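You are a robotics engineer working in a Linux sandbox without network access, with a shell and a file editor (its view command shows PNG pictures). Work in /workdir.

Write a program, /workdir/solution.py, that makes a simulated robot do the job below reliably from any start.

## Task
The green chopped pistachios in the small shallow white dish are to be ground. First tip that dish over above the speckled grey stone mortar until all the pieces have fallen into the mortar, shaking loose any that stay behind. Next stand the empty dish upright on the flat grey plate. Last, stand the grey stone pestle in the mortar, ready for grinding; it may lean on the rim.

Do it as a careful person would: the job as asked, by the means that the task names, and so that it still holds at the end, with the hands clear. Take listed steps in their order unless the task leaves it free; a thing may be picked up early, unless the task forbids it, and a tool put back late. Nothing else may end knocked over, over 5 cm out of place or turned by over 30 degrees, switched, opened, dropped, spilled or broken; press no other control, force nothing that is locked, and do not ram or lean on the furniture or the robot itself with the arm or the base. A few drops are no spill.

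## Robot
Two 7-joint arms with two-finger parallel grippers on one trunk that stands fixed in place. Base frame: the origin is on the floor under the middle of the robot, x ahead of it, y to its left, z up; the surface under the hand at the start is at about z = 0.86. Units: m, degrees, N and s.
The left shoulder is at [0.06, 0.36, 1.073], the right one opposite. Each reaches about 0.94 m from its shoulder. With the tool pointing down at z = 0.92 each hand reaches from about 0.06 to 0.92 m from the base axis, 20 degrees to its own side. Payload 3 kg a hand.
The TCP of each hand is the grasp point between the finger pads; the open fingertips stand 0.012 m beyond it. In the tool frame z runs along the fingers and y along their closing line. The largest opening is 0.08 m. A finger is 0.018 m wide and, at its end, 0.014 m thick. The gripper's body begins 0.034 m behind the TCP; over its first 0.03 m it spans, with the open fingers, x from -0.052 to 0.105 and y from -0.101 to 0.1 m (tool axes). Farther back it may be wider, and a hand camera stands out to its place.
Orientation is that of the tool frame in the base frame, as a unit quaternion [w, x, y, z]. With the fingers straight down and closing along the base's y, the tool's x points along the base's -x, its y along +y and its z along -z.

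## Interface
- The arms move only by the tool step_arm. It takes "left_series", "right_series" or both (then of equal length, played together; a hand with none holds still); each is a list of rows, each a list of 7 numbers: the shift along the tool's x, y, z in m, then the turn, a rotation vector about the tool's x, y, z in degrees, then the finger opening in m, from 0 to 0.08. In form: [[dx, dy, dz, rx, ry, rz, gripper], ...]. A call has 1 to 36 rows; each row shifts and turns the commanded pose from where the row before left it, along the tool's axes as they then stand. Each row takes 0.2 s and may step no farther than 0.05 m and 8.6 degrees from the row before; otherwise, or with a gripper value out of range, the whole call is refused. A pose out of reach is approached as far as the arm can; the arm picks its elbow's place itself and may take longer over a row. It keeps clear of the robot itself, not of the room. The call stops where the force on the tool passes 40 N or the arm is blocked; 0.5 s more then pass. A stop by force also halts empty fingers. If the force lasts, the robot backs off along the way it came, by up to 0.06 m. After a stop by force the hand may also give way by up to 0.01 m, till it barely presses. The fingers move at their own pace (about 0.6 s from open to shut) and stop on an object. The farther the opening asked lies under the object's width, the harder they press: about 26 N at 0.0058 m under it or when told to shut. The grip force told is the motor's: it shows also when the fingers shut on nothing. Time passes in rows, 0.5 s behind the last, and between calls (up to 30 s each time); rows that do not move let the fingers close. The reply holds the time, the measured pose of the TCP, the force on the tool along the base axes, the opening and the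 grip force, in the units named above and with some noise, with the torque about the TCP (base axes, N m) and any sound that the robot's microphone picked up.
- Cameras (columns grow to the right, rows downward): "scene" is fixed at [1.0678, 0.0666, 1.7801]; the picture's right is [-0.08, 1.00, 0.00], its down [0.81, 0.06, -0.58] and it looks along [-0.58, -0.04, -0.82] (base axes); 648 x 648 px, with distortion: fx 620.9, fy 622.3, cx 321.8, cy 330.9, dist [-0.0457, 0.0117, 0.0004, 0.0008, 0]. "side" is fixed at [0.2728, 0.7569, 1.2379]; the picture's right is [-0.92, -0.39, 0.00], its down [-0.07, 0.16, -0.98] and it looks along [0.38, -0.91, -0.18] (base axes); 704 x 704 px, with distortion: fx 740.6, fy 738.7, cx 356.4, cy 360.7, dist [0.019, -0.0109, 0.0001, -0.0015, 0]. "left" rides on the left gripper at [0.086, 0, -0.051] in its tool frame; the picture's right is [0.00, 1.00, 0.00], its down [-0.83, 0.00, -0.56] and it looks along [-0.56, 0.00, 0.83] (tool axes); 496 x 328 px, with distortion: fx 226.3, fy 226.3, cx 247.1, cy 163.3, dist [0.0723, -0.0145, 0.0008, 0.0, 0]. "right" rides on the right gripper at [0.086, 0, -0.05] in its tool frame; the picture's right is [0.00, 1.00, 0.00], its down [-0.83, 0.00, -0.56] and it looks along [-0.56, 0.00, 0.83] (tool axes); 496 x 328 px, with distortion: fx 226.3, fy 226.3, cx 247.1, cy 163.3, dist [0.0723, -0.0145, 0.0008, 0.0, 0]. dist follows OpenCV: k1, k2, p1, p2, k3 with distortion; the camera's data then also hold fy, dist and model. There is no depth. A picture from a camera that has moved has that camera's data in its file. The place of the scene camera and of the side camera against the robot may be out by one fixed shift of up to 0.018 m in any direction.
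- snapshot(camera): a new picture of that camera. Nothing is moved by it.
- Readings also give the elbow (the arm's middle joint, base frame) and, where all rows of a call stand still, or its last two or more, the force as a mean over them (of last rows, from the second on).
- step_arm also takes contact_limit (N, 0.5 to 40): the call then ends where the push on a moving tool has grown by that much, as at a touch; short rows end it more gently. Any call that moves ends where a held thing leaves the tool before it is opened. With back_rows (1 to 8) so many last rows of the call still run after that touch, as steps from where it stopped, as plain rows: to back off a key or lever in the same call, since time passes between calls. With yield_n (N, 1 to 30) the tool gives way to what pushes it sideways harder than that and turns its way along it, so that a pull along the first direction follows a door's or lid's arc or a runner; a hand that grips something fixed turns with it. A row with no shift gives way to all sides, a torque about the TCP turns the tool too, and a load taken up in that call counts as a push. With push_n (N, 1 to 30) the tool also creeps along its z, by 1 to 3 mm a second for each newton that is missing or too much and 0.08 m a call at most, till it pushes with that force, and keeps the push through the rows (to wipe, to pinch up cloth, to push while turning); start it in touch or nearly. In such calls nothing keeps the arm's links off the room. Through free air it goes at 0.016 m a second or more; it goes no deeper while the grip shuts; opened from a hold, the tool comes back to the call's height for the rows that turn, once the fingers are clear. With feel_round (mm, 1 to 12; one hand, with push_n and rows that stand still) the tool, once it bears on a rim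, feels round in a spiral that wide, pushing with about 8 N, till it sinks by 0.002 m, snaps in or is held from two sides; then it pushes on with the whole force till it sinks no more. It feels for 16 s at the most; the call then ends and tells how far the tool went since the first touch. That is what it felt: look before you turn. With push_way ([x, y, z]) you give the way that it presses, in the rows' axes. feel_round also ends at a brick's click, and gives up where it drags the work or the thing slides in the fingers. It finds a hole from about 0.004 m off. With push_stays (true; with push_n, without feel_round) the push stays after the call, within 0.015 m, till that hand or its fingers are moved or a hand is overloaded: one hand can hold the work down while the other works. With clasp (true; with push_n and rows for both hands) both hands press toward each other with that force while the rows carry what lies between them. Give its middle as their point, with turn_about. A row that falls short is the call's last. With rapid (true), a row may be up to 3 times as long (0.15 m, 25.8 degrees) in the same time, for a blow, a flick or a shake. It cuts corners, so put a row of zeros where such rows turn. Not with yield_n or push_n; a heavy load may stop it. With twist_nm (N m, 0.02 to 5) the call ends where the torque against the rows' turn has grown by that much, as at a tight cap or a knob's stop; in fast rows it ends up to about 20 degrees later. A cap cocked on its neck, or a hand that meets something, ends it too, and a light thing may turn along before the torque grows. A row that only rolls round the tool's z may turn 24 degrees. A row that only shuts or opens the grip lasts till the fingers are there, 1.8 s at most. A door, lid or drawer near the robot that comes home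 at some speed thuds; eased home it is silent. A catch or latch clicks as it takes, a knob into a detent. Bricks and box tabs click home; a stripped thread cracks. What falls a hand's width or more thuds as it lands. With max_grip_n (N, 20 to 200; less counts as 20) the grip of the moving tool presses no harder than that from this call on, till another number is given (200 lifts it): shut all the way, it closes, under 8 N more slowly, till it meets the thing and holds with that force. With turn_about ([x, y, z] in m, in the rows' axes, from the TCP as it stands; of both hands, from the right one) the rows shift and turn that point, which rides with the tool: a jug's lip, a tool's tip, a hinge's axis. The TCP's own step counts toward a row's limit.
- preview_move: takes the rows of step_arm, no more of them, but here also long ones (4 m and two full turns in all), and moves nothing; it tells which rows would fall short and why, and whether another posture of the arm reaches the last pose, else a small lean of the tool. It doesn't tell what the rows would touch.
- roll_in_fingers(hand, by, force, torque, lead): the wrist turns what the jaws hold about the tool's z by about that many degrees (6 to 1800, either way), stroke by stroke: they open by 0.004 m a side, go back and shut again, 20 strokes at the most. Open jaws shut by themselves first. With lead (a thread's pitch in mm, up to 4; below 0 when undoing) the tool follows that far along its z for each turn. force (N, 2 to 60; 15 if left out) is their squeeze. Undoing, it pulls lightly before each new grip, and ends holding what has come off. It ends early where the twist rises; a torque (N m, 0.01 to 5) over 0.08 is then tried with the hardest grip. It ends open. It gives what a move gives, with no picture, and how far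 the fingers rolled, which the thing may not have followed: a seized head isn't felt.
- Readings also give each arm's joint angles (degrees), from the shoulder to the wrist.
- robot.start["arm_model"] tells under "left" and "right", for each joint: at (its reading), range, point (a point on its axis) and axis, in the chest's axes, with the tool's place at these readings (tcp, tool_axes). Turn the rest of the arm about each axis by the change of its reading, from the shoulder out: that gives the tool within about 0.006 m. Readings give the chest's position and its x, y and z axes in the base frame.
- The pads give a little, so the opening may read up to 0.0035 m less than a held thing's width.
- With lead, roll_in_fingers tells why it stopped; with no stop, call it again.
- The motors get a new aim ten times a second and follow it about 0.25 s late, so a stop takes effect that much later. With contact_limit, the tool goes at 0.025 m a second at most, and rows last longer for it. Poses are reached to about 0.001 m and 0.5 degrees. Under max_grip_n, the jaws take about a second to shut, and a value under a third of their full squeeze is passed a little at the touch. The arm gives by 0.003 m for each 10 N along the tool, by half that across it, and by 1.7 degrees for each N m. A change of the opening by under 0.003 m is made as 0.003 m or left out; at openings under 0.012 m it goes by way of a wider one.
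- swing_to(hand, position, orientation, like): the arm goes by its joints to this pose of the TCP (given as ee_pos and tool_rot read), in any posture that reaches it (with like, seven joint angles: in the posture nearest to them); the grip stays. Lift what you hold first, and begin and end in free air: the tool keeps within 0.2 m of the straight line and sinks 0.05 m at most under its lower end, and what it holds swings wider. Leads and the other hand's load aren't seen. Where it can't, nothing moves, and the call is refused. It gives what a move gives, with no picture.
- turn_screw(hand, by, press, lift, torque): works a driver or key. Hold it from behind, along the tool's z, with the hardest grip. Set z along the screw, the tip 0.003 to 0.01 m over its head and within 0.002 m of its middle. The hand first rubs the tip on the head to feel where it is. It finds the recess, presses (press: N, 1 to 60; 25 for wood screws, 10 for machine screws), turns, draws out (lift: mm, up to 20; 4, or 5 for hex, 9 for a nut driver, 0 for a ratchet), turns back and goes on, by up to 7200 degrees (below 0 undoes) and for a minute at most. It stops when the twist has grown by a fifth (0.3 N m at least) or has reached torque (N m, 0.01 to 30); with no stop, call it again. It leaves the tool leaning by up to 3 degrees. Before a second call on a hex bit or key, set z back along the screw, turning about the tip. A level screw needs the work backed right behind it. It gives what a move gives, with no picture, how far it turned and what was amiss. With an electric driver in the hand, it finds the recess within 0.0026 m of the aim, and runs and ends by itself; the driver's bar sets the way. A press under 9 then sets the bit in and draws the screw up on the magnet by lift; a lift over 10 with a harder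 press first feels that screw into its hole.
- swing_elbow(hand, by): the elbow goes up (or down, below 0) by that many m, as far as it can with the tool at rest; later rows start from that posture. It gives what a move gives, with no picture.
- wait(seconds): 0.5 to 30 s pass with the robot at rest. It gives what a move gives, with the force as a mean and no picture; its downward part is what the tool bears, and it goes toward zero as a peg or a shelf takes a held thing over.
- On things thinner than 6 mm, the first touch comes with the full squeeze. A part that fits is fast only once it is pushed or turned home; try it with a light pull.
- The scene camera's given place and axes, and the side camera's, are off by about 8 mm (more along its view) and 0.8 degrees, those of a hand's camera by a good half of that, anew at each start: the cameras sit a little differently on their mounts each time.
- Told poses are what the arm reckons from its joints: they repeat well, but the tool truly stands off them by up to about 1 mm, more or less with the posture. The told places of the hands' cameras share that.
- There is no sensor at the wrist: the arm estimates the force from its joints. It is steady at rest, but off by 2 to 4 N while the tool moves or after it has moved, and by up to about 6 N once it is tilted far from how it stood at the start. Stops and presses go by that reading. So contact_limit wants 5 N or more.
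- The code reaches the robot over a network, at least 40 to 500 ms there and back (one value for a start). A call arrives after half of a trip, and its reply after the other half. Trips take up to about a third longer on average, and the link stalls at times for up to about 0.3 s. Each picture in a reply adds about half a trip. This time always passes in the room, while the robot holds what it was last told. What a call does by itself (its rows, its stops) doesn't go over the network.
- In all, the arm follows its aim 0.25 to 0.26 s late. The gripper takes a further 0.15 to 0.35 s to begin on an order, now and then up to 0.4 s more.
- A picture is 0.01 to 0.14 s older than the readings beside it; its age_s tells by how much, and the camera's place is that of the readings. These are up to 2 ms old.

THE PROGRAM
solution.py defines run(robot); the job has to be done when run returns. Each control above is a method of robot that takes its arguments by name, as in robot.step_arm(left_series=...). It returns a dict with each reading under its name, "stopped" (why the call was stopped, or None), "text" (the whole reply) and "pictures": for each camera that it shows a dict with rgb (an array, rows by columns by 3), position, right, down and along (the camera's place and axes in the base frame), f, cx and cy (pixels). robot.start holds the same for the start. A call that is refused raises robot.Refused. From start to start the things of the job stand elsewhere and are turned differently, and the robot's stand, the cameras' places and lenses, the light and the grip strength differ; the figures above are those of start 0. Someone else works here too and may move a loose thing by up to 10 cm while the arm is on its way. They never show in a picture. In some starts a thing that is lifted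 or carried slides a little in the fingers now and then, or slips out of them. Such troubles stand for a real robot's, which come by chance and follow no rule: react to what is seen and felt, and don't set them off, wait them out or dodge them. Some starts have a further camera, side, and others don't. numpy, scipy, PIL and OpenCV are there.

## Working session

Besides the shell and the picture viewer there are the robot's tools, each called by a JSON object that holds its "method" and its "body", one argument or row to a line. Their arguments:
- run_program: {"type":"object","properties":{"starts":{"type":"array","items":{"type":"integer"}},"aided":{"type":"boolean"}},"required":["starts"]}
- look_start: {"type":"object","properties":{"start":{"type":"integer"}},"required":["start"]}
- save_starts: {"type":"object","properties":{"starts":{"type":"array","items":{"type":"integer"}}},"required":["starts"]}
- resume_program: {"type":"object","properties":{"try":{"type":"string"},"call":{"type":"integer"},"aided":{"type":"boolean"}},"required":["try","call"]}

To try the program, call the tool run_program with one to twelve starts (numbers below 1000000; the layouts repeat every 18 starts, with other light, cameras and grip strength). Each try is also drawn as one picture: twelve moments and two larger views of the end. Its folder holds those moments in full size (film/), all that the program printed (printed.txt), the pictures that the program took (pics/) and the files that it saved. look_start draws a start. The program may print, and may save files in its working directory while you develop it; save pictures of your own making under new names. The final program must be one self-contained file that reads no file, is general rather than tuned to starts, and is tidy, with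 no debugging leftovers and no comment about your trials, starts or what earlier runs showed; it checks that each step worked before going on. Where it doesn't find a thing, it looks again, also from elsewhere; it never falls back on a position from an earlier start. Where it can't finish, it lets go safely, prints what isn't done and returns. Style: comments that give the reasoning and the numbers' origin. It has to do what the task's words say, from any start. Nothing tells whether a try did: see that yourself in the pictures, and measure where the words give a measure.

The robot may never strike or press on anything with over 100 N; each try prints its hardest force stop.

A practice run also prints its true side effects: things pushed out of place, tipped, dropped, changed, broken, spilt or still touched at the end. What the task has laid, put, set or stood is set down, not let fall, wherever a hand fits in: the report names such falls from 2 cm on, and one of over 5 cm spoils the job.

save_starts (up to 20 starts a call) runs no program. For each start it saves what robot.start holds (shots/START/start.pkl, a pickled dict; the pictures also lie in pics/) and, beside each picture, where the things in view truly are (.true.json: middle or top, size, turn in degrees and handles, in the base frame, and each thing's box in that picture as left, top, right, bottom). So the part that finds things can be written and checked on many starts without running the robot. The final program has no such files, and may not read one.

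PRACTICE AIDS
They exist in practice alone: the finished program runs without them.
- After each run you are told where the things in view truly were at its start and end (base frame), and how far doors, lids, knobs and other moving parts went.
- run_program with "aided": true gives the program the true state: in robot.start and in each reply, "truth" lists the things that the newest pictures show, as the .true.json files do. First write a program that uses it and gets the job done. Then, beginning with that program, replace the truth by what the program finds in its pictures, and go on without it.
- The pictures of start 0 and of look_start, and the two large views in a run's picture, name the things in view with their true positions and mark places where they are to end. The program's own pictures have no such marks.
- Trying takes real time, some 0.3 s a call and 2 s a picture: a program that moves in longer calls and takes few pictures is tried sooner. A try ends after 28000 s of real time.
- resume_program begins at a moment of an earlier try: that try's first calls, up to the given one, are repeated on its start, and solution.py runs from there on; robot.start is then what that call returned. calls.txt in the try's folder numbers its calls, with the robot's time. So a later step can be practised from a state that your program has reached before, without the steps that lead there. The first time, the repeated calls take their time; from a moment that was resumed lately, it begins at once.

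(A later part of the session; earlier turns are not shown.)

```bash
cd /workdir && ls && cat build.sh && wc -l src/* dev/*
```

```text
build.sh
crops.py
dev
pics
runs
shots
solution.py
src
start0
summ.py
#!/bin/bash
# build.sh final | log | truth
cd /workdir; cat src/*.py > solution.py
[ "$1" = log ] && sed 's/USE_TRUTH_FLAG/False/' dev/aid.py >> solution.py
[ "$1" = truth ] && sed 's/USE_TRUTH_FLAG/True/' dev/aid.py >> solution.py
python3 -c "import ast;ast.parse(open('solution.py').read())"; wc -l solution.py
   159 src/a_head.py
   285 src/b_vision.py
   203 src/c_arm.py
   106 src/d_paths.py
   562 src/e_job.py
    92 dev/aid.py
    16 dev/common.py
    35 dev/e1.py
    20 dev/e10.py
    37 dev/e2.py
    24 dev/e3.py
    20 dev/e4.py
    38 dev/e5.py
    26 dev/e6.py
    32 dev/e7.py
    30 dev/e8.py
    29 dev/e9.py
     3 dev/exp.sh
    45 dev/fake.py
    17 dev/feat.py
    19 dev/fing.py
    42 dev/lib0.py
     9 dev/lm.py
    13 dev/mont.py
    17 dev/prof.py
     6 dev/t1.py
    24 dev/t2.py
    17 dev/t3.py
    20 dev/tfind.py
     8 dev/tfind2.py
     8 dev/tpad.py
     3 dev/tr.sh
    21 dev/tv.py
  1986 total
```

```bash
cd /workdir && cat src/a_head.py src/b_vision.py
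```

```text
"""Tip the pistachios into the mortar, stand the dish on the plate, stand the pestle in the mortar.

The things are found by fitting their known shapes to the pictures.  Every move is chosen among many
candidates by a model of the arm, and every step is checked by sight or touch before the next begins.
Lengths are in m, angles in degrees, places in the base frame unless said otherwise.
"""
import contextlib
import copy
import itertools
from functools import cached_property
from typing import Callable, NamedTuple

import cv2
import numpy as np
from numpy.linalg import inv, norm
from scipy import ndimage
from scipy.spatial.distance import cdist
from scipy.spatial.transform import Rotation

# ---------------------------------------------------------------- the things, as measured in pictures

TABLE = 0.86                                    # height of the table top, from the robot's data
AREA = ((0.35, 1.10), (-0.62, 0.62))            # x and y range of the table top that the hands reach
DISH_R, DISH_H = 0.0413, 0.0295                 # crest of the dish's rim: radius, height over its foot
DISH_WALL = 16                                  # the upper wall leans outward by this much
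MORTAR_R, MORTAR_H, MORTAR_BORE = 0.065, 0.090, 0.049
MORTAR_FLOOR = 0.024                            # inner floor over the table
MORTAR_RINGS = np.array([(0.0635, 0.087), (0.0625, 0.058), (0.0555, 0.036), (0.041, 0.002)])  # (radius, height)
PLATE_R, PLATE_H, PLATE_FLOOR = 0.099, 0.019, 0.009
# The pestle is 0.151 long.  As a chain of balls: (distance from the middle of its bulb, radius).
PESTLE_BALLS = np.array([(0.000, 0.0190), (0.009, 0.0193), (0.021, 0.0180), (0.033, 0.0160), (0.045, 0.0143),
                         (0.057, 0.0135), (0.069, 0.0135), (0.081, 0.0138), (0.093, 0.0142), (0.105, 0.0146),
                         (0.118, 0.0143)])
BULB = 0.0195                                   # height of the bulb's middle over what it rests on
PESTLE_MIDDLE, PESTLE_BALANCE = 0.0565, 0.048   # from the bulb to half its length, and to where it balances
PESTLE_KNOB = 0.122                             # from the bulb to the thickest place of the thin end
PESTLE_SLOPE = 2.4                              # a lying pestle's axis dips so much toward the thin end

PAD = (0.009, 0.0108, -0.0042, 0.0095)          # a dark finger pad: half width, z of its tip and back, thickness

X, Y, UP = np.eye(3)


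# ---------------------------------------------------------------- geometry

def unit(v):
    return v / np.maximum(norm(v, axis=-1, keepdims=True), 1e-9)


def dot(a, b):
    return np.sum(a * b, axis=-1, keepdims=True)


def heading(angle):
    """Level unit vector(s) at this angle from the base's x."""
    a = np.radians(angle)
    return np.stack([np.cos(a), np.sin(a), np.zeros_like(a)], -1)


def bearing(v):
    return np.degrees(np.arctan2(v[..., 1], v[..., 0]))


def turn(axis, angle):
    """Rotation matrix (or matrices) about an axis, by Rodrigues' formula."""
    cross = np.cross(np.eye(3), unit(np.asarray(axis, float))[..., None, :])
    angle = np.radians(angle)[..., None, None]
    return np.eye(3) + np.sin(angle) * cross + (1 - np.cos(angle)) * (cross @ cross)


def angle_between(a, b):
    return np.degrees(np.arccos(np.clip(dot(unit(a), unit(b))[..., 0], -1, 1)))


def on_table(xy, height=0.0):
    xy = np.asarray(xy, float)[..., :2]
    return np.concatenate([xy, np.full(xy.shape[:-1] + (1,), TABLE + height)], -1)


def apart(a, b):
    """Level distance."""
    return norm(np.asarray(a)[..., :2] - np.asarray(b)[..., :2], axis=-1)


def lattice(*axes):
    return np.stack(np.meshgrid(*axes, indexing='ij'), -1).reshape(-1, len(axes))


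def ramp(x, zero, one):
    return np.clip((x - zero) / (one - zero), 0, 1)


def pose(rotation=np.eye(3), position=(0.0, 0.0, 0.0)):
    """4 x 4 transform(s); the arguments broadcast."""
    matrix = np.zeros(np.broadcast_shapes(np.shape(rotation)[:-2], np.shape(position)[:-1]) + (4, 4))
    matrix[..., :3, :3], matrix[..., :3, 3], matrix[..., 3, 3] = rotation, position, 1
    return matrix


def shift(position):
    return pose(position=position)


def spin(axis, angle):
    return pose(turn(axis, angle))


def carried(transform, points):
    """Points (n x 3) as moved by the transform(s)."""
    return points @ np.swapaxes(transform[..., :3, :3], -1, -2) + transform[..., None, :3, 3]


def rotation_vector(matrix):
    return Rotation.from_matrix(matrix[..., :3, :3]).as_rotvec(degrees=True)


def between(start, end, fractions):
    """Poses on the straight way from one pose to another."""
    fractions = np.asarray(fractions)[:, None]
    turned = Rotation.from_rotvec(fractions * rotation_vector(inv(start) @ end), degrees=True).as_matrix()
    return pose(start[:3, :3] @ turned, start[:3, 3] + fractions * (end - start)[:3, 3])


def twist(matrix):
    """The part of a rotation that is about the z axis."""
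    return np.degrees(np.arctan2(matrix[..., 1, 0] - matrix[..., 0, 1], matrix[..., 0, 0] + matrix[..., 1, 1]))


def combine(*choices):
    """All products that take one transform from each choice."""
    products = np.eye(4)[None]
    for choice in choices:
        products = (products[:, None] @ np.reshape(choice, (-1, 4, 4))).reshape(-1, 4, 4)
    return products


# Each thing has a frame.  Mortar and plate: at the middle of the foot.  Dish: at the middle of the rim, with x
# away from the grip.  Pestle: in the bulb, with x along the shaft.  At rest they lie so over their spot:
RESTING = {'mortar': pose(), 'plate': pose(), 'dish': shift(UP * DISH_H),
           'pestle': shift([-PESTLE_MIDDLE, 0, BULB]) @ spin(Y, PESTLE_SLOPE)}
# Upright cylinders that enclose them: (x, y, z of the top, radius).
COLUMNS = {'mortar': np.array([(0, 0, MORTAR_H, MORTAR_R)]), 'plate': np.array([(0, 0, PLATE_H, PLATE_R)]),
           'dish': np.array([(0, 0, 0, DISH_R + 0.001)]), 'pestle': PESTLE_BALLS @ [(1, 0, 0, 0), (0, 0, 1, 1)]}
DEPTHS = {'mortar': MORTAR_H, 'plate': PLATE_H, 'dish': DISH_H, 'pestle': 2 * BULB}


def hull(name, place):
    """Points round a thing's columns, whose hull covers it."""
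    tops, radii = COLUMNS[name][:, :3], COLUMNS[name][:, 3]
    rings = (tops[:, None] + heading(np.arange(0.0, 360, 30)) * (radii[:, None, None] + 0.006)).reshape(-1, 3)
    return carried(place, np.concatenate([rings + UP * 0.004, rings - UP * (DEPTHS[name] + 0.004)]))


def leaning(lean):
    """The pestle in the mortar's frame: bulb on the floor, and shaft so far off plumb against the edge of the bore."""
    angle = np.radians(lean)
    height = MORTAR_FLOOR + BULB
    offset = MORTAR_BORE - (MORTAR_H - height) * np.tan(angle) - PESTLE_BALLS[:, 1].min() / np.cos(angle)
    return pose(turn(Y, np.subtract(lean, 90)), np.multiply.outer(offset, X) + UP * height)

# ---------------------------------------------------------------- pictures

def blur(image, sigma):
    return cv2.GaussianBlur(image, (0, 0), sigma)


class View:
    """A picture with its camera, and the maps that the shape fits sample.

    Brightness and colour are taken as logarithms, so that differences are ratios and hold in any light.
    """

    def __init__(self, picture, shift=0.0):
        self.eye = np.array(picture['position'], float) + shift
        self.axes = np.array([picture['right'], picture['down'], picture['along']], float)
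        self.focal = np.array([picture['f'], picture.get('fy', picture['f'])])
        self.centre = np.array([picture['cx'], picture['cy']])
        self.dist = picture.get('dist', np.zeros(5))
        self.rgb = picture['rgb'].astype(np.float32)
        self.clear = np.ones(self.rgb.shape[:2], np.uint8)
        self.needed = 0.85

    def project(self, points):
        """Pixels (column, row) of points; those behind or far beside the camera land outside the picture."""
        local = (points - self.eye) @ self.axes.T
        x, y = np.moveaxis(local[..., :2] / np.maximum(local[..., 2:], 1e-4), -1, 0)
        k1, k2, p1, p2, k3 = self.dist
        r2 = np.minimum(x * x + y * y, 2.5)       # the lens polynomial holds only about as far as the corners
        gain = 1 + r2 * (k1 + r2 * (k2 + r2 * k3))
        bent = np.stack([x * gain + 2 * p1 * x * y + p2 * (r2 + 2 * np.minimum(x * x, r2)),
                         y * gain + 2 * p2 * x * y + p1 * (r2 + 2 * np.minimum(y * y, r2))], -1)
        bent[(x * x + y * y > 2.5) | (local[..., 2] < 0.01)] = -9
        return bent * self.focal + self.centre

    def sample(self, points, *maps):
        """For each point: whether it is in clear view, and the value of each map there."""
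        where = np.moveaxis(self.project(points), -1, 0)[::-1]
        seen = ndimage.map_coordinates(self.clear, where, order=0) > 0
        return [seen] + [ndimage.map_coordinates(m, where, order=1) for m in maps]

    def hide(self, corners):
        """Leave out what the convex body with these corners covers."""
        pixels = self.project(corners)
        pixels = pixels[np.abs(pixels - self.centre).max(1) < 8 * self.focal[0]]
        if len(pixels) > 2:
            cv2.fillConvexPoly(self.clear, cv2.convexHull(np.round(pixels).astype(np.int32)), 0)

    def hide_balls(self, centres, radii):
        for outline in circle(self, centres, unit(centres - self.eye), radii[:, None, None] * 1.1, 12)[0]:
            self.hide(outline)

    def without(self, bodies, needed):
        """A copy with convex bodies left out, in which this share of a shape has to show."""
        view = copy.copy(self)
        view.clear, view.needed = self.clear.copy(), needed
        for corners in bodies:
            view.hide(corners)
        return view

    def share(self, values, seen):
        """Mean over the points in view; a shape of which too little shows counts for less."""
        return np.sum(values * seen, -1) / np.maximum(seen.sum(-1), self.needed * seen.shape[-1])

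    def pixel(self, points):
        """Size of a pixel at these points."""
        return norm(points - self.eye, axis=-1, keepdims=True) / self.focal[0]

    @cached_property
    def raw(self):
        return np.log(self.rgb.mean(2) + 20)       # the offset keeps the grain of dark parts small

    @cached_property
    def light(self):
        return blur(self.raw, 0.8)

    @cached_property
    def even(self):
        """Brightness with the speckle evened out and the edges kept."""
        return blur(cv2.medianBlur(self.raw, 5), 0.6)

    @cached_property
    def tint(self):
        """log(green/red) and log(green/blue), against the picture's bright, pale parts (marble, robot)."""
        red, green, blue = np.moveaxis(np.log(blur(self.rgb, 1.0) + 12), -1, 0)
        tint = np.stack([green - red, green - blue])
        pale = (self.light > np.percentile(self.light, 70)) & (np.abs(tint).max(0) < 0.3)
        return tint - (np.median(tint[:, pale], axis=1)[:, None, None] if pale.any() else 0)

    @cached_property
    def grey(self):
        return ramp(np.abs(self.tint).max(0), 0.24, 0.14)

    @cached_property
    def green(self):
        """Pistachio colour: yellowish green, unlike both the pure green ramekin and the yellow foods."""
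        over_red, over_blue = self.tint
        return ramp(over_blue, 0.15, 0.3) * ramp(over_red, 0.0, 0.06) * ramp(over_red / np.maximum(over_blue, 0.1), 0.8, 0.55)

    @cached_property
    def stone(self):
        """Grey speckle: brightness that changes in every direction, which an edge or a shadow does not."""
        gx, gy = cv2.Sobel(self.light, -1, 1, 0) / 8, cv2.Sobel(self.light, -1, 0, 1) / 8
        xx, yy, xy = blur(gx * gx, 2), blur(gy * gy, 2), blur(gx * gy, 2)
        weakest = np.sqrt(np.maximum((xx + yy) / 2 - np.hypot((xx - yy) / 2, xy), 0))
        return ramp(weakest, 0.005, 0.013) * self.grey

    @cached_property
    def plain(self):
        """Grey or white surface without edges; the median passes over the marble's thin veins."""
        detail = cv2.medianBlur(np.abs(self.light - blur(self.raw, 2.5)), 5)
        return ramp(detail, 0.022, 0.010) * self.grey


def climb(score, guess, step, rounds):
    """Maximise score(candidates, coarseness) on ever finer lattices; coarseness halves from 1."""
    guess, step = np.array(guess, float), np.array(step, float)
    offsets = lattice(*[range(-2, 3) if len(guess) <= 3 else range(-1, 2)] * len(guess))
    offsets = offsets[np.argsort(np.abs(offsets).sum(1), kind='stable')]      # a tie stays put
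    for coarse in 0.5 ** np.arange(rounds):
        for _ in range(4):
            candidates = guess + offsets * step * coarse
            values = score(candidates, coarse)
            guess = candidates[values.argmax()]
            if np.abs(offsets[values.argmax()]).max() < np.abs(offsets).max():
                break
    return guess, values.max()


def search(score, candidates, step, rounds, tries=3, spacing=0.04):
    """Climb from the best few candidates that lie apart; gives the best fit and its score."""
    values = np.concatenate([score(part, 1.0) for part in np.array_split(candidates, len(candidates) // 2000 + 1)])
    fits = []
    for _ in range(tries):
        best = candidates[values.argmax()]
        fits.append(climb(score, best, step, rounds))
        values[apart(candidates, best) < spacing] = -np.inf
    return max(fits, key=lambda fit: fit[1])


def places(step, near=None, within=0.13):
    """Lattice of (x, y) over the whole table, or round a place as far as a thing may have been moved."""
    if near is None:
        return lattice(*[np.arange(low, high, step) for low, high in AREA])
    span = np.arange(-within, within + step / 2, step)
    return np.asarray(near)[:2] + lattice(span, span)


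def across(view, points, normals, width, *maps):
    """Each map's values a width (at least 1.3 pixels) inside and outside an outline."""
    reach = normals * np.maximum(width, 1.3 * view.pixel(points))
    inner, outer = view.sample(points - reach, *maps), view.sample(points + reach, *maps)
    return [inner[0] & outer[0]] + inner[1:] + outer[1:]


def circle(view, centres, axes, radius, count):
    """Points of circles, with their outward normals as the camera sees them."""
    first = unit(np.cross(axes, [0.6, 0.8, 0.01]))[..., None, :]
    second = np.cross(axes[..., None, :], first)
    angle = np.linspace(0, 2 * np.pi, count, endpoint=False)[:, None]
    spokes = np.cos(angle) * first + np.sin(angle) * second
    points = centres[:, None] + radius * spokes
    normals = unit(np.cross(points - view.eye, np.cross(axes[..., None, :], spokes)))
    return points, normals * np.sign(dot(normals, spokes))


def stone_score(view, points, normals, core, width):
    """How well speckled stone fills an outline.

    The speckle tells the stone from its shadow but is smeared by some pixels; the edge then places it.
    """
    pixel = view.pixel(points)
    seen, inner, outer = across(view, points, normals, width, view.even)
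    edge = view.share(np.tanh((outer - inner) / 0.3), seen)
    seen, stone, light = view.sample(np.concatenate([core, points - normals * (width + 2 * pixel)], 1), view.stone, view.even)
    filled = view.share(stone, seen)
    shade = np.sum(light * seen, 1, keepdims=True) / np.maximum(seen.sum(1, keepdims=True), 1)
    seen, stone, light, grey = view.sample(points + normals * (width + 5 * pixel), view.stone, view.even, view.grey)
    free = view.share((1 - stone) * (0.4 + 0.6 * grey * ramp(light - shade, 0.0, 0.2)), seen)
    return (0.4 + 0.6 * edge) * (0.15 + 0.85 * filled) * free


def mortar_score(view, xy, width):
    foot = on_table(xy)[:, None]
    sight = unit(foot + UP * 0.06 - view.eye)
    side = unit(np.cross(sight, UP) + 1e-6)
    angle = np.linspace(0.05, 2 * np.pi + 0.05, 36, endpoint=False)[:, None]
    normals = np.cos(angle) * side + np.sin(angle) * np.cross(side, sight)
    for _ in range(2):
        # The outline in each direction is the ring that reaches out farthest; the second pass adds perspective.
        level = normals * [1, 1, 0]
        ring = MORTAR_RINGS[np.argmax(norm(level, axis=-1, keepdims=True) * MORTAR_RINGS[:, 0]
                                      + normals[..., 2:] * MORTAR_RINGS[:, 1], -1)]
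        points = foot + unit(level) * ring[..., :1] + UP * ring[..., 1:]
        ray = unit(points - view.eye)
        normals = unit(normals - ray * dot(normals, ray))
    middle = points.mean(1, keepdims=True)
    core = np.concatenate([middle + (points[:, ::3] - middle) * 0.7, middle + (points[:, 1::6] - middle) * 0.3], 1)
    return stone_score(view, points, normals, core, width)


def pestle_score(view, poses, width):
    axes = poses[:, :3, 0]
    balls = carried(poses, np.outer(PESTLE_BALLS[:, 0], X))
    side = unit(np.cross(axes[:, None], balls - view.eye))
    lengthwise = unit(np.cross(balls - view.eye, side))
    angle = np.radians([-55, -20, 20, 55])[:, None]
    thick_cap = np.sin(angle) * side[:, :1] - np.cos(angle) * lengthwise[:, :1]
    thin_cap = np.sin(angle) * side[:, -1:] + np.cos(angle) * lengthwise[:, -1:]
    normals = np.concatenate([side, -side, thick_cap, thin_cap], 1)
    count = len(PESTLE_BALLS)
    ball = list(range(count)) * 2 + [0] * 4 + [count - 1] * 4
    return stone_score(view, balls[:, ball] + normals * PESTLE_BALLS[ball, 1:], normals, balls, width)


def rim_score(view, centres, axes, width):
    """The dish's rim shows as a line that is brighter than both the shaded inner wall and what lies outside."""
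    points, normals = circle(view, centres, axes, DISH_R, 48)
    seen, inner, outer = across(view, points, normals, width + 0.001 + view.pixel(points), view.light)
    _, crest, grey = view.sample(points, view.light, view.grey)
    line = np.clip((crest - inner) / 0.06, -1, 1) + np.clip((crest - outer) / 0.06, -0.5, 1)
    return view.share(line / 2 * grey, seen)


def plate_score(view, xy, width):
    """A plain grey disc with a sharp edge, darker than the marble beyond its shadow."""
    centres = on_table(xy, PLATE_H)
    points, normals = circle(view, centres, UP, PLATE_R, 36)
    seen, inner, outer = across(view, points, normals, width, view.light)
    edge = view.share(np.minimum(np.abs(outer - inner) / 0.1, 1), seen)
    spokes = points - centres[:, None]
    seen_in, plain, inner = view.sample(centres[:, None] + spokes * np.resize([0.85, 0.6, 0.3], 36)[:, None], view.plain, view.light)
    seen_out, grey, outer = view.sample(points + normals * 0.018, view.grey, view.light)
    darker = view.share(ramp(outer - inner, 0.0, 0.15) * grey, seen_in & seen_out)
    return edge * darker * view.share(plain, seen_in)


def find_mortar(view, near):
    xy, score = search(lambda xy, coarse: mortar_score(view, xy, 0.008 * coarse), places(0.016, near), (0.008, 0.008), 5)
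    return shift(on_table(xy)), score


def find_plate(view, near):
    xy, score = search(lambda xy, coarse: plate_score(view, xy, 0.009 * coarse), places(0.012, near), (0.008, 0.008), 5)
    return shift(on_table(xy)), score


def find_dish(view, near, filled, base):
    return shift(UP), 0.0


def find_lying_pestle(view, near):
    return shift(UP), 0.0


def find_standing_pestle(view, mortar):
    return shift(UP), 0.0


def fit_held(name, view, tool, in_hand):
    return in_hand, 0.0


def pieces_in(view, dish):
    return False


def camera_shift(view, tool, opening):
    """How far a hand's camera sits off its told place, in tool axes, from where it sees the dark finger pads.

    The pads are 0.1 m from the lens, so they show a shift well, and the camera's small turn hardly matters.
    """
    x, tip, back, thick = PAD
    edges = [((x, 0.003, tip), (x, thick - 0.001, tip), (1, 0, 1)), ((-x, 0.003, back), (-x, thick - 0.001, back), (-1, 0, -1)),
             ((x, thick, tip), (x, thick, back), (0, 1, 0)), ((x, thick, back), (-x, thick, back), (0, 1, 0))]
    points = np.concatenate([np.linspace(a, b, 9)[1:-1] for a, b, _ in edges]) + [0, opening / 2, 0]
    normals = np.repeat([unit(np.array(n, float)) for _, _, n in edges], 7, 0)
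    points = carried(tool, np.concatenate([points, points * [1, -1, 1]]))
    normals = np.concatenate([normals, normals * [1, -1, 1]]) @ tool[:3, :3].T

    def score(shifts, coarse):
        seen, inner, outer = across(view, points - (shifts @ tool[:3, :3].T)[:, None], normals, 0.002 * coarse, view.light)
        return view.share(np.tanh((outer - inner) / 0.5), seen)

    return search(score, lattice(*[np.arange(-0.012, 0.0121, 0.002)] * 3), (0.001,) * 3, 4, spacing=0.004)[0]
```

```bash
cd /workdir && cat src/c_arm.py src/d_paths.py
```

```text
# ---------------------------------------------------------------- the arms

# The hand as balls (x, y, z, radius) in the tool frame, from the gripper's data and the arm's looks.
FINGER = np.array([(0, 0.007, 0.003, 0.010), (0, 0.009, -0.010, 0.011), (0, 0.018, -0.026, 0.012)])
FINGERS = 2 * len(FINGER)
HAND = np.array([(0, y, -0.066, 0.033) for y in (-0.072, -0.036, 0, 0.036, 0.072)]
                + [(0, -0.086, -0.050, 0.017), (0, 0.086, -0.050, 0.017), (-0.034, 0, -0.054, 0.024),
                   (0.090, 0, -0.059, 0.026), (0.050, 0, -0.080, 0.016),                      # camera and its stalk
                   (0, 0, -0.130, 0.070), (0, 0, -0.190, 0.055), (0, 0, -0.250, 0.052)])      # wrist
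# The forearm: (share of the way from wrist to elbow, offset toward the robot's middle, radius).
FOREARM = np.array([(0, -0.005, 0.055), (0, 0.075, 0.058), (0.22, 0.080, 0.045), (0.45, 0.045, 0.065),
                    (0.70, 0, 0.070), (1, 0, 0.100)])

CAMERA, WRIST = np.array([0.086, 0, -0.051]), np.array([0, 0, -0.21])
EASY_REACH = 0.74                               # from shoulder to wrist; the arm is straight at 0.80
DOWN = pose(np.diag([-1.0, 1.0, -1.0]))         # the tool pointing straight down
OPEN = 0.08
BRISK, STEADY, GENTLE = (0.04, 7.5), (0.02, 6), (0.006, 3)      # paces: m and degrees a row of 0.2 s
TOUCH = 7                                       # N; the force reading is off by up to 4 N while the arm moves


class Trouble(Exception):
    """A step did not go as planned.  It is tried again from what can then be seen."""


class BadGrip(Trouble):
    """What is held has to be put down and taken anew."""


class OutOfReach(BadGrip):
    """No arm can get there as things stand."""


class Failure(Exception):
    """The job cannot be finished."""


class Arm:
    """One arm: a model of it to plan with, and its moves."""

    def __init__(self, robot, side):
        self.robot, self.side = robot, side
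        model = robot.start['arm_model'][side]
        chest = pose(np.transpose(robot.start['chest axes']), robot.start['chest position'])
        self.axes = unit(model['axis'] @ chest[:3, :3].T)
        self.points = carried(chest, np.array(model['point']))
        self.tool = chest @ pose(Rotation.from_matrix(np.transpose(model['tool_axes'])).as_matrix(), model['tcp'])
        self.zero = np.array(model['at'])
        self.low, self.high = np.array(model['range']).T
        # The arm is stretched where joint 4 reads 26, and the wrist loses a freedom where joint 6 reads 0.
        self.low[[3, 5]] = 27, 6
        self.shoulder = self.points[0]
        self.inward = -np.sign(self.shoulder[1])
        self.note(robot.start)
        self.aim = self.pose                    # rows count from the commanded pose, not the measured one
        self.opening = min(self.width, OPEN)
        self.rest = self.pose
        self.aside = shift(self.shoulder + [0.32, -0.12 * self.inward, 0.15]) @ DOWN
        self.camera_shift = np.zeros(3)

    def note(self, reply):
        quaternion = np.roll(reply[self.side + '_tool_rot'], -1)
        self.pose = pose(Rotation.from_quat(quaternion).as_matrix(), reply[self.side + '_ee_pos'])
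        self.joints = np.array(reply[self.side + '_joint angles'])
        self.width = reply[self.side + '_width']

    def links(self, joints):
        """How each link has moved since the start, for joint angles (..., 7)."""
        rotations = turn(self.axes, joints - self.zero)
        steps = pose(rotations, self.points - (rotations @ self.points[..., None])[..., 0])
        return np.stack(list(itertools.accumulate(np.moveaxis(steps, -3, 0), np.matmul)), -3)

    def solve(self, goals, joints, rounds):
        """Joint angles for tool poses by damped least squares, and how far each misses (0.2 m count as 1 rad).

        Joint 3 stays, and so the elbow stays up; the real arm, which may also swing its elbow, can do no less.
        """
        for _ in range(rounds):
            links = self.links(joints)
            tool = links[:, -1] @ self.tool
            miss = np.hstack([(goals - tool)[:, :3, 3], 0.2 * np.radians(rotation_vector(goals @ inv(tool)))])
            axes = (links[..., :3, :3] @ self.axes[..., None])[..., 0]
            levers = tool[:, None, :3, 3] - carried(links, self.points[:, None])[..., 0, :]
            effect = np.concatenate([np.cross(axes, levers), 0.2 * axes], -1)
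            effect[:, 2] = 0
            step = np.degrees(effect @ np.linalg.solve(np.swapaxes(effect, 1, 2) @ effect + 1e-4 * np.eye(6), miss[..., None]))[..., 0]
            joints = joints + step / np.maximum(np.abs(step).max(1, keepdims=True) / 25, 1)
            joints[:, :6] = np.clip(joints[:, :6], self.low[:6], self.high[:6])
        return joints, norm(miss, axis=1)

    def postures(self, paths, joints=None):
        """Joint angles along tool paths (n x k poses), and a cost for each that grows near the joints' limits."""
        if joints is None:
            joints = np.tile(self.zero * [1, 1, 0, 1, 0, 1, 1], (len(paths), 1))
            seed = self.links(joints[:1])[0, -1] @ self.tool
            joints[:, 6] += twist(inv(seed) @ paths[:, 0]) * np.sign(self.axes[6] @ self.tool[:3, 2])
            joints, _ = self.solve(paths[:, 0], joints, 10)
            middle = (self.low[6] + self.high[6]) / 2
            joints[:, 6] = (joints[:, 6] - middle + 180) % 360 - 180 + middle
        else:
            joints = np.tile(joints, (len(paths), 1))
        postures, costs = [], np.zeros(len(paths))
        for goals in np.swapaxes(paths, 0, 1):
            joints, miss = self.solve(goals, joints, 7)
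            margin = np.minimum(joints - self.low, self.high - joints).min(1)
            costs = np.maximum(costs, np.where((miss > 0.001) | (margin < 0), np.inf, np.exp(-margin.clip(0) / 15)))
            postures.append(joints)
        return np.stack(postures, 1), costs

    def balls(self, joints, opening):
        """The hand and forearm as centres (..., m, 3) and radii (m); the fingers come first."""
        finger = FINGER + [0, opening / 2, 0, 0]
        hand = np.concatenate([finger, finger * [1, -1, 1, 1], HAND])
        links = self.links(joints)
        elbow = carried(links[..., 3, :, :], self.points[3:4])
        wrist = carried(links[..., 4, :, :], self.points[5:6])
        inward = links[..., 4, None, :3, :3] @ self.axes[5] * self.inward
        forearm = wrist + FOREARM[:, :1] * (elbow - wrist) + FOREARM[:, 1:2] * inward
        return (np.concatenate([carried(links[..., 6, :, :] @ self.tool, hand[:, :3]), forearm], -2),
                np.concatenate([hand[:, 3], FOREARM[:, 2]]))

    def body(self):
        """The balls as the arm now stands; the measured pose takes the model's error out."""
        centres, radii = self.balls(self.joints, self.width)
        return carried(self.pose @ inv(self.links(self.joints)[-1] @ self.tool), centres), radii

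    def raised(self, place, height):
        """A pose brought up to a height, and as much nearer as keeps the arm from being stretched more."""
        rise = UP * max(height - place[2, 3], 0)
        wrist = carried(place, WRIST[None])[0] - self.shoulder
        level = np.sqrt(max(norm(wrist), EASY_REACH) ** 2 - (wrist + rise)[2] ** 2)
        return shift(rise - unit(wrist * [1, 1, 0]) * max(norm(wrist[:2]) - level, 0)) @ place

    def ways_to(self, goal, height):
        """Two ways to a pose at no less than a height, which turn about the vertical in either sense."""
        start, end = self.raised(self.aim, height), self.raised(goal, height)
        fractions = np.linspace(0, 1, 10)
        short = twist(end @ inv(start))
        ways = []
        for angle in (short, short - np.copysign(360, short)):
            way = between(start, pose(turn(UP, -angle) @ end[:3, :3], end[:3, 3]), fractions)
            way[:, :3, :3] = turn(UP, angle * fractions) @ way[:, :3, :3]
            ways.append(way)
        return np.array(ways)

    def rows(self, poses):
        steps = inv(np.concatenate([[self.aim], poses[:-1]])) @ poses
        return {self.side + '_series': np.column_stack([steps[:, :3, 3], rotation_vector(steps), np.full(len(steps), self.opening)]).tolist()}

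    def reaches(self, poses):
        """The robot's own word on a path."""
        try:
            return 'fall short' not in self.robot.preview_move(**self.rows(poses))['text']
        except self.robot.Refused:
            return False

    def play(self, poses, **options):
        """One row for each pose; gives the reason if the arm did not get through them."""
        try:
            reply = self.robot.step_arm(**self.rows(poses), **options)
        except self.robot.Refused as refusal:
            return str(refusal)
        self.note(reply)
        # Poses are reached to about 0.001 m and 0.5 degrees; a greater miss means that the aim is not known.
        miss = max(norm((self.pose - poses[-1])[:3, 3]) / 0.0015, norm(rotation_vector(inv(self.pose) @ poses[-1])))
        self.aim = poses[-1] if miss < 1 and not reply['stopped'] else self.pose
        return reply['stopped'] or ('it fell short' if miss > 5 else None)

    def move(self, keys, pace, **options):
        """Go through key poses in straight lines; gives the reason if the arm was stopped."""
        poses = []
        for start, end in itertools.pairwise([self.aim, *np.reshape(keys, (-1, 4, 4))]):
            rows = max(norm((end - start)[:3, 3]) / pace[0], norm(rotation_vector(inv(start) @ end)) / pace[1])
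            count = int(np.ceil(rows - 1e-3))
            poses += list(between(start, end, np.arange(1, count + 1) / count)) if count else []
        for first in range(0, len(poses), 36):
            stopped = self.play(np.array(poses[first:first + 36]), **options)
            if stopped:
                return stopped
        return None

    def go(self, keys, pace, **options):
        stopped = self.move(keys, pace, **options)
        if stopped:
            raise Trouble(f'the {self.side} arm stopped: {stopped}')

    def grip(self, opening):
        self.opening = opening
        self.play(self.aim[None])

    def swing_home(self):
        """Back to the pose and posture of the start, from high enough for the swing to sink and stray."""
        if np.abs(self.aim - self.rest).max() < 0.02:
            return
        self.move(self.raised(self.aim, 1.16), STEADY)
        if self.pose[2, 3] > 1.12:
            start = self.robot.start
            with contextlib.suppress(self.robot.Refused):
                self.note(self.robot.swing_to(hand=self.side, position=start[self.side + '_ee_pos'],
                                              orientation=start[self.side + '_tool_rot'], like=self.zero.tolist()))
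                self.aim = self.pose


# ---------------------------------------------------------------- grips and paths

# A path is a row of key poses of the held thing (or of the empty tool) in the frame of the thing it leads to.
# The functions give many paths that are all the same to the task, but not to the arm.
YAWS = spin(UP, np.arange(0.0, 360, 15))[:, None]
# Level moves that a lying pestle may be given.
SLIDES = shift(heading(np.arange(0.0, 360, 30)) * np.array([0.07, 0.12])[:, None, None]).reshape(-1, 4, 4)

# Tipping: (angle, the lip's place ahead of the mortar's middle, its height over the rim).  The lip stays as low
# as the foot of the dish, and later the palm, allow, and a little short because the pieces fall forward.
TIPPING = np.array([(0, 0.030, 0.065), (25, 0.015, 0.045), (50, 0.0, 0.032), (70, -0.008, 0.025), (90, -0.010, 0.025),
                    (105, -0.010, 0.040), (118, -0.008, 0.054), (128, -0.005, 0.070)])
LAST_LOOK = 3                                   # index of the last angle at which no piece moves yet
PESTLE_LEAN = 22                                # off plumb; from about 35 on, the bulb skids away over the pieces


def back(distance):
    """A step back along the fingers."""
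    return shift(UP * -distance)


def reaching(grip):
    """Tool poses over the thing, just short of it, and on it."""
    return [grip @ back(0.135), grip @ back(0.04), grip]


def liftings(grip):
    return YAWS @ np.array([*reaching(grip), shift(UP * 0.03) @ grip])


def swung(grip, angle=70):
    """The grip once the pestle has swung about its knob; friction ends a free swing some 20 degrees short of plumb."""
    return shift(X * PESTLE_KNOB) @ spin(Y, angle) @ shift(X * -PESTLE_KNOB) @ grip


def raisings(grip):
    """The fingers lift the thin end of the pestle in an arc about the bulb, which bears most of the weight meanwhile."""
    rise = np.array([15, 30, 45, 60, 75])
    return np.array([[*reaching(grip), *spin(Y, -rise) @ swung(grip, rise)]])


def slidings(grip):
    """The pestle is eased off the table by 3 mm and drawn along."""
    eased = shift(UP * 0.003) @ grip
    slides = spin(Y, -PESTLE_SLOPE) @ SLIDES @ spin(Y, PESTLE_SLOPE)
    return np.array([[*reaching(grip), eased, *between(eased, slide @ eased, [0.5, 1]), slide @ grip] for slide in slides])


class Hold(NamedTuple):
    """A way to take a thing."""
    name: str
    grips: np.ndarray                           # tool poses in the thing's frame; the first is the ideal
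    paths: Callable                             # from a grip to the tool paths that take the thing with it
    opening: float                              # on the way in and out
    widths: tuple                               # what a good grip reads; the pads give by up to 0.003


# The dish is wider than the jaws open, so they pinch its wall, leaning as the wall does.  With the TCP level with
# the rim the inner fingertip ends just over the bend to the floor.  A sideways lean adds reach.
BY_RIM = Hold('dish', combine(shift([-DISH_R, 0, 0.0015]), spin(Y, -DISH_WALL), spin(UP, [90, -90]), DOWN,
                              [back(-0.0018), spin(Y, -18), spin(Y, 18)]), liftings, 0.018, (0.0012, 0.0055))
# The wall has 14 flats.  On a flat the pinch reads 0.0025 and lets the dish slide; astride the edge between two
# it reads 0.0045 and holds far better.
FLAT, ASTRIDE = 360 / 14, 0.0038
# The pinch holds 0.1 to 0.16 N m.  Taken by the knob, the pestle (3 N) pulls with 0.2 N m: it swings as in a hinge
# and hangs bulb down by itself.  The fingertips then pass 0.002 to 0.005 m over the table.
BY_THIN_END = Hold('pestle', combine(shift([PESTLE_KNOB - 0.007, 0, 0.0015]), spin(Y, [0, 8, -8, 16, -15, 24]),
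                                     spin(UP, [180, 0]), DOWN), raisings, 0.056, (0.021, 0.033))
# If the thin end is too far off, or too near the mortar for the palm, the pestle is first moved by another part.
BY_ANY_PART = Hold('pestle', combine(shift([(PESTLE_BALANCE, 0, 0.003), (0.005, 0, 0.002)]), spin(UP, [0, 25, -25]),
                                     spin(Y, [0, 12, -12]), spin(X, [0, 12, -12]), spin(UP, [180, 0]), DOWN),
                   slidings, 0.066, (0.021, 0.042))


def pourings():
    """The lip opposite the grip goes down: no finger is in the way, and the weight does not twist the pinch."""
    angle, ahead, height = TIPPING.T
    return YAWS @ shift(np.outer(ahead, X) + np.outer(MORTAR_H + height, UP)) @ spin(Y, angle) @ shift(X * -DISH_R)


def settings(height=0.0, short=0.0):
    """The dish comes from the side of the grip down on a surface at this height, so much short of the middle."""
    return YAWS @ shift([(-short - 0.03, 0, height + 0.12), (-short, 0, height + 0.025), (-short, 0, height)]) @ RESTING['dish']


def platings():
    """The plate's floor is flat to 0.055 m from its middle, so the foot may stand 0.02 m off it to spare reach."""
    return np.concatenate([settings(PLATE_FLOOR), settings(PLATE_FLOOR, 0.02)])


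def standings(hang):
    """The bulb goes down to the floor as the pestle hangs (so far off plumb), then the shaft is leant toward the rim.

    It stops 2 degrees short, for to push on past the rim would lever the bulb away.
    """
    bulb = leaning(PESTLE_LEAN)[:3, 3]
    bulbs = bulb * np.array([(0.5, 0, 1), (1, 0, 1), (1, 0, 1), (1, 0, 1)]) + np.outer([MORTAR_H - MORTAR_FLOOR + 0.025, 0.03, 0, 0], UP)
    return YAWS @ pose(turn(Y, np.array([min(hang, PESTLE_LEAN - 7)] * 3 + [PESTLE_LEAN - 2]) - 90), bulbs)


def lookouts(distances, slants):
    """Tool poses from which the camera sees the origin, at 28 degrees from the fingers and so clear of them."""
    return combine(YAWS[::2], spin(Y, slants), shift(np.outer(distances, UP)), spin(Y, -28), spin(UP, 180), DOWN,
                   shift(-CAMERA))[:, None]
```

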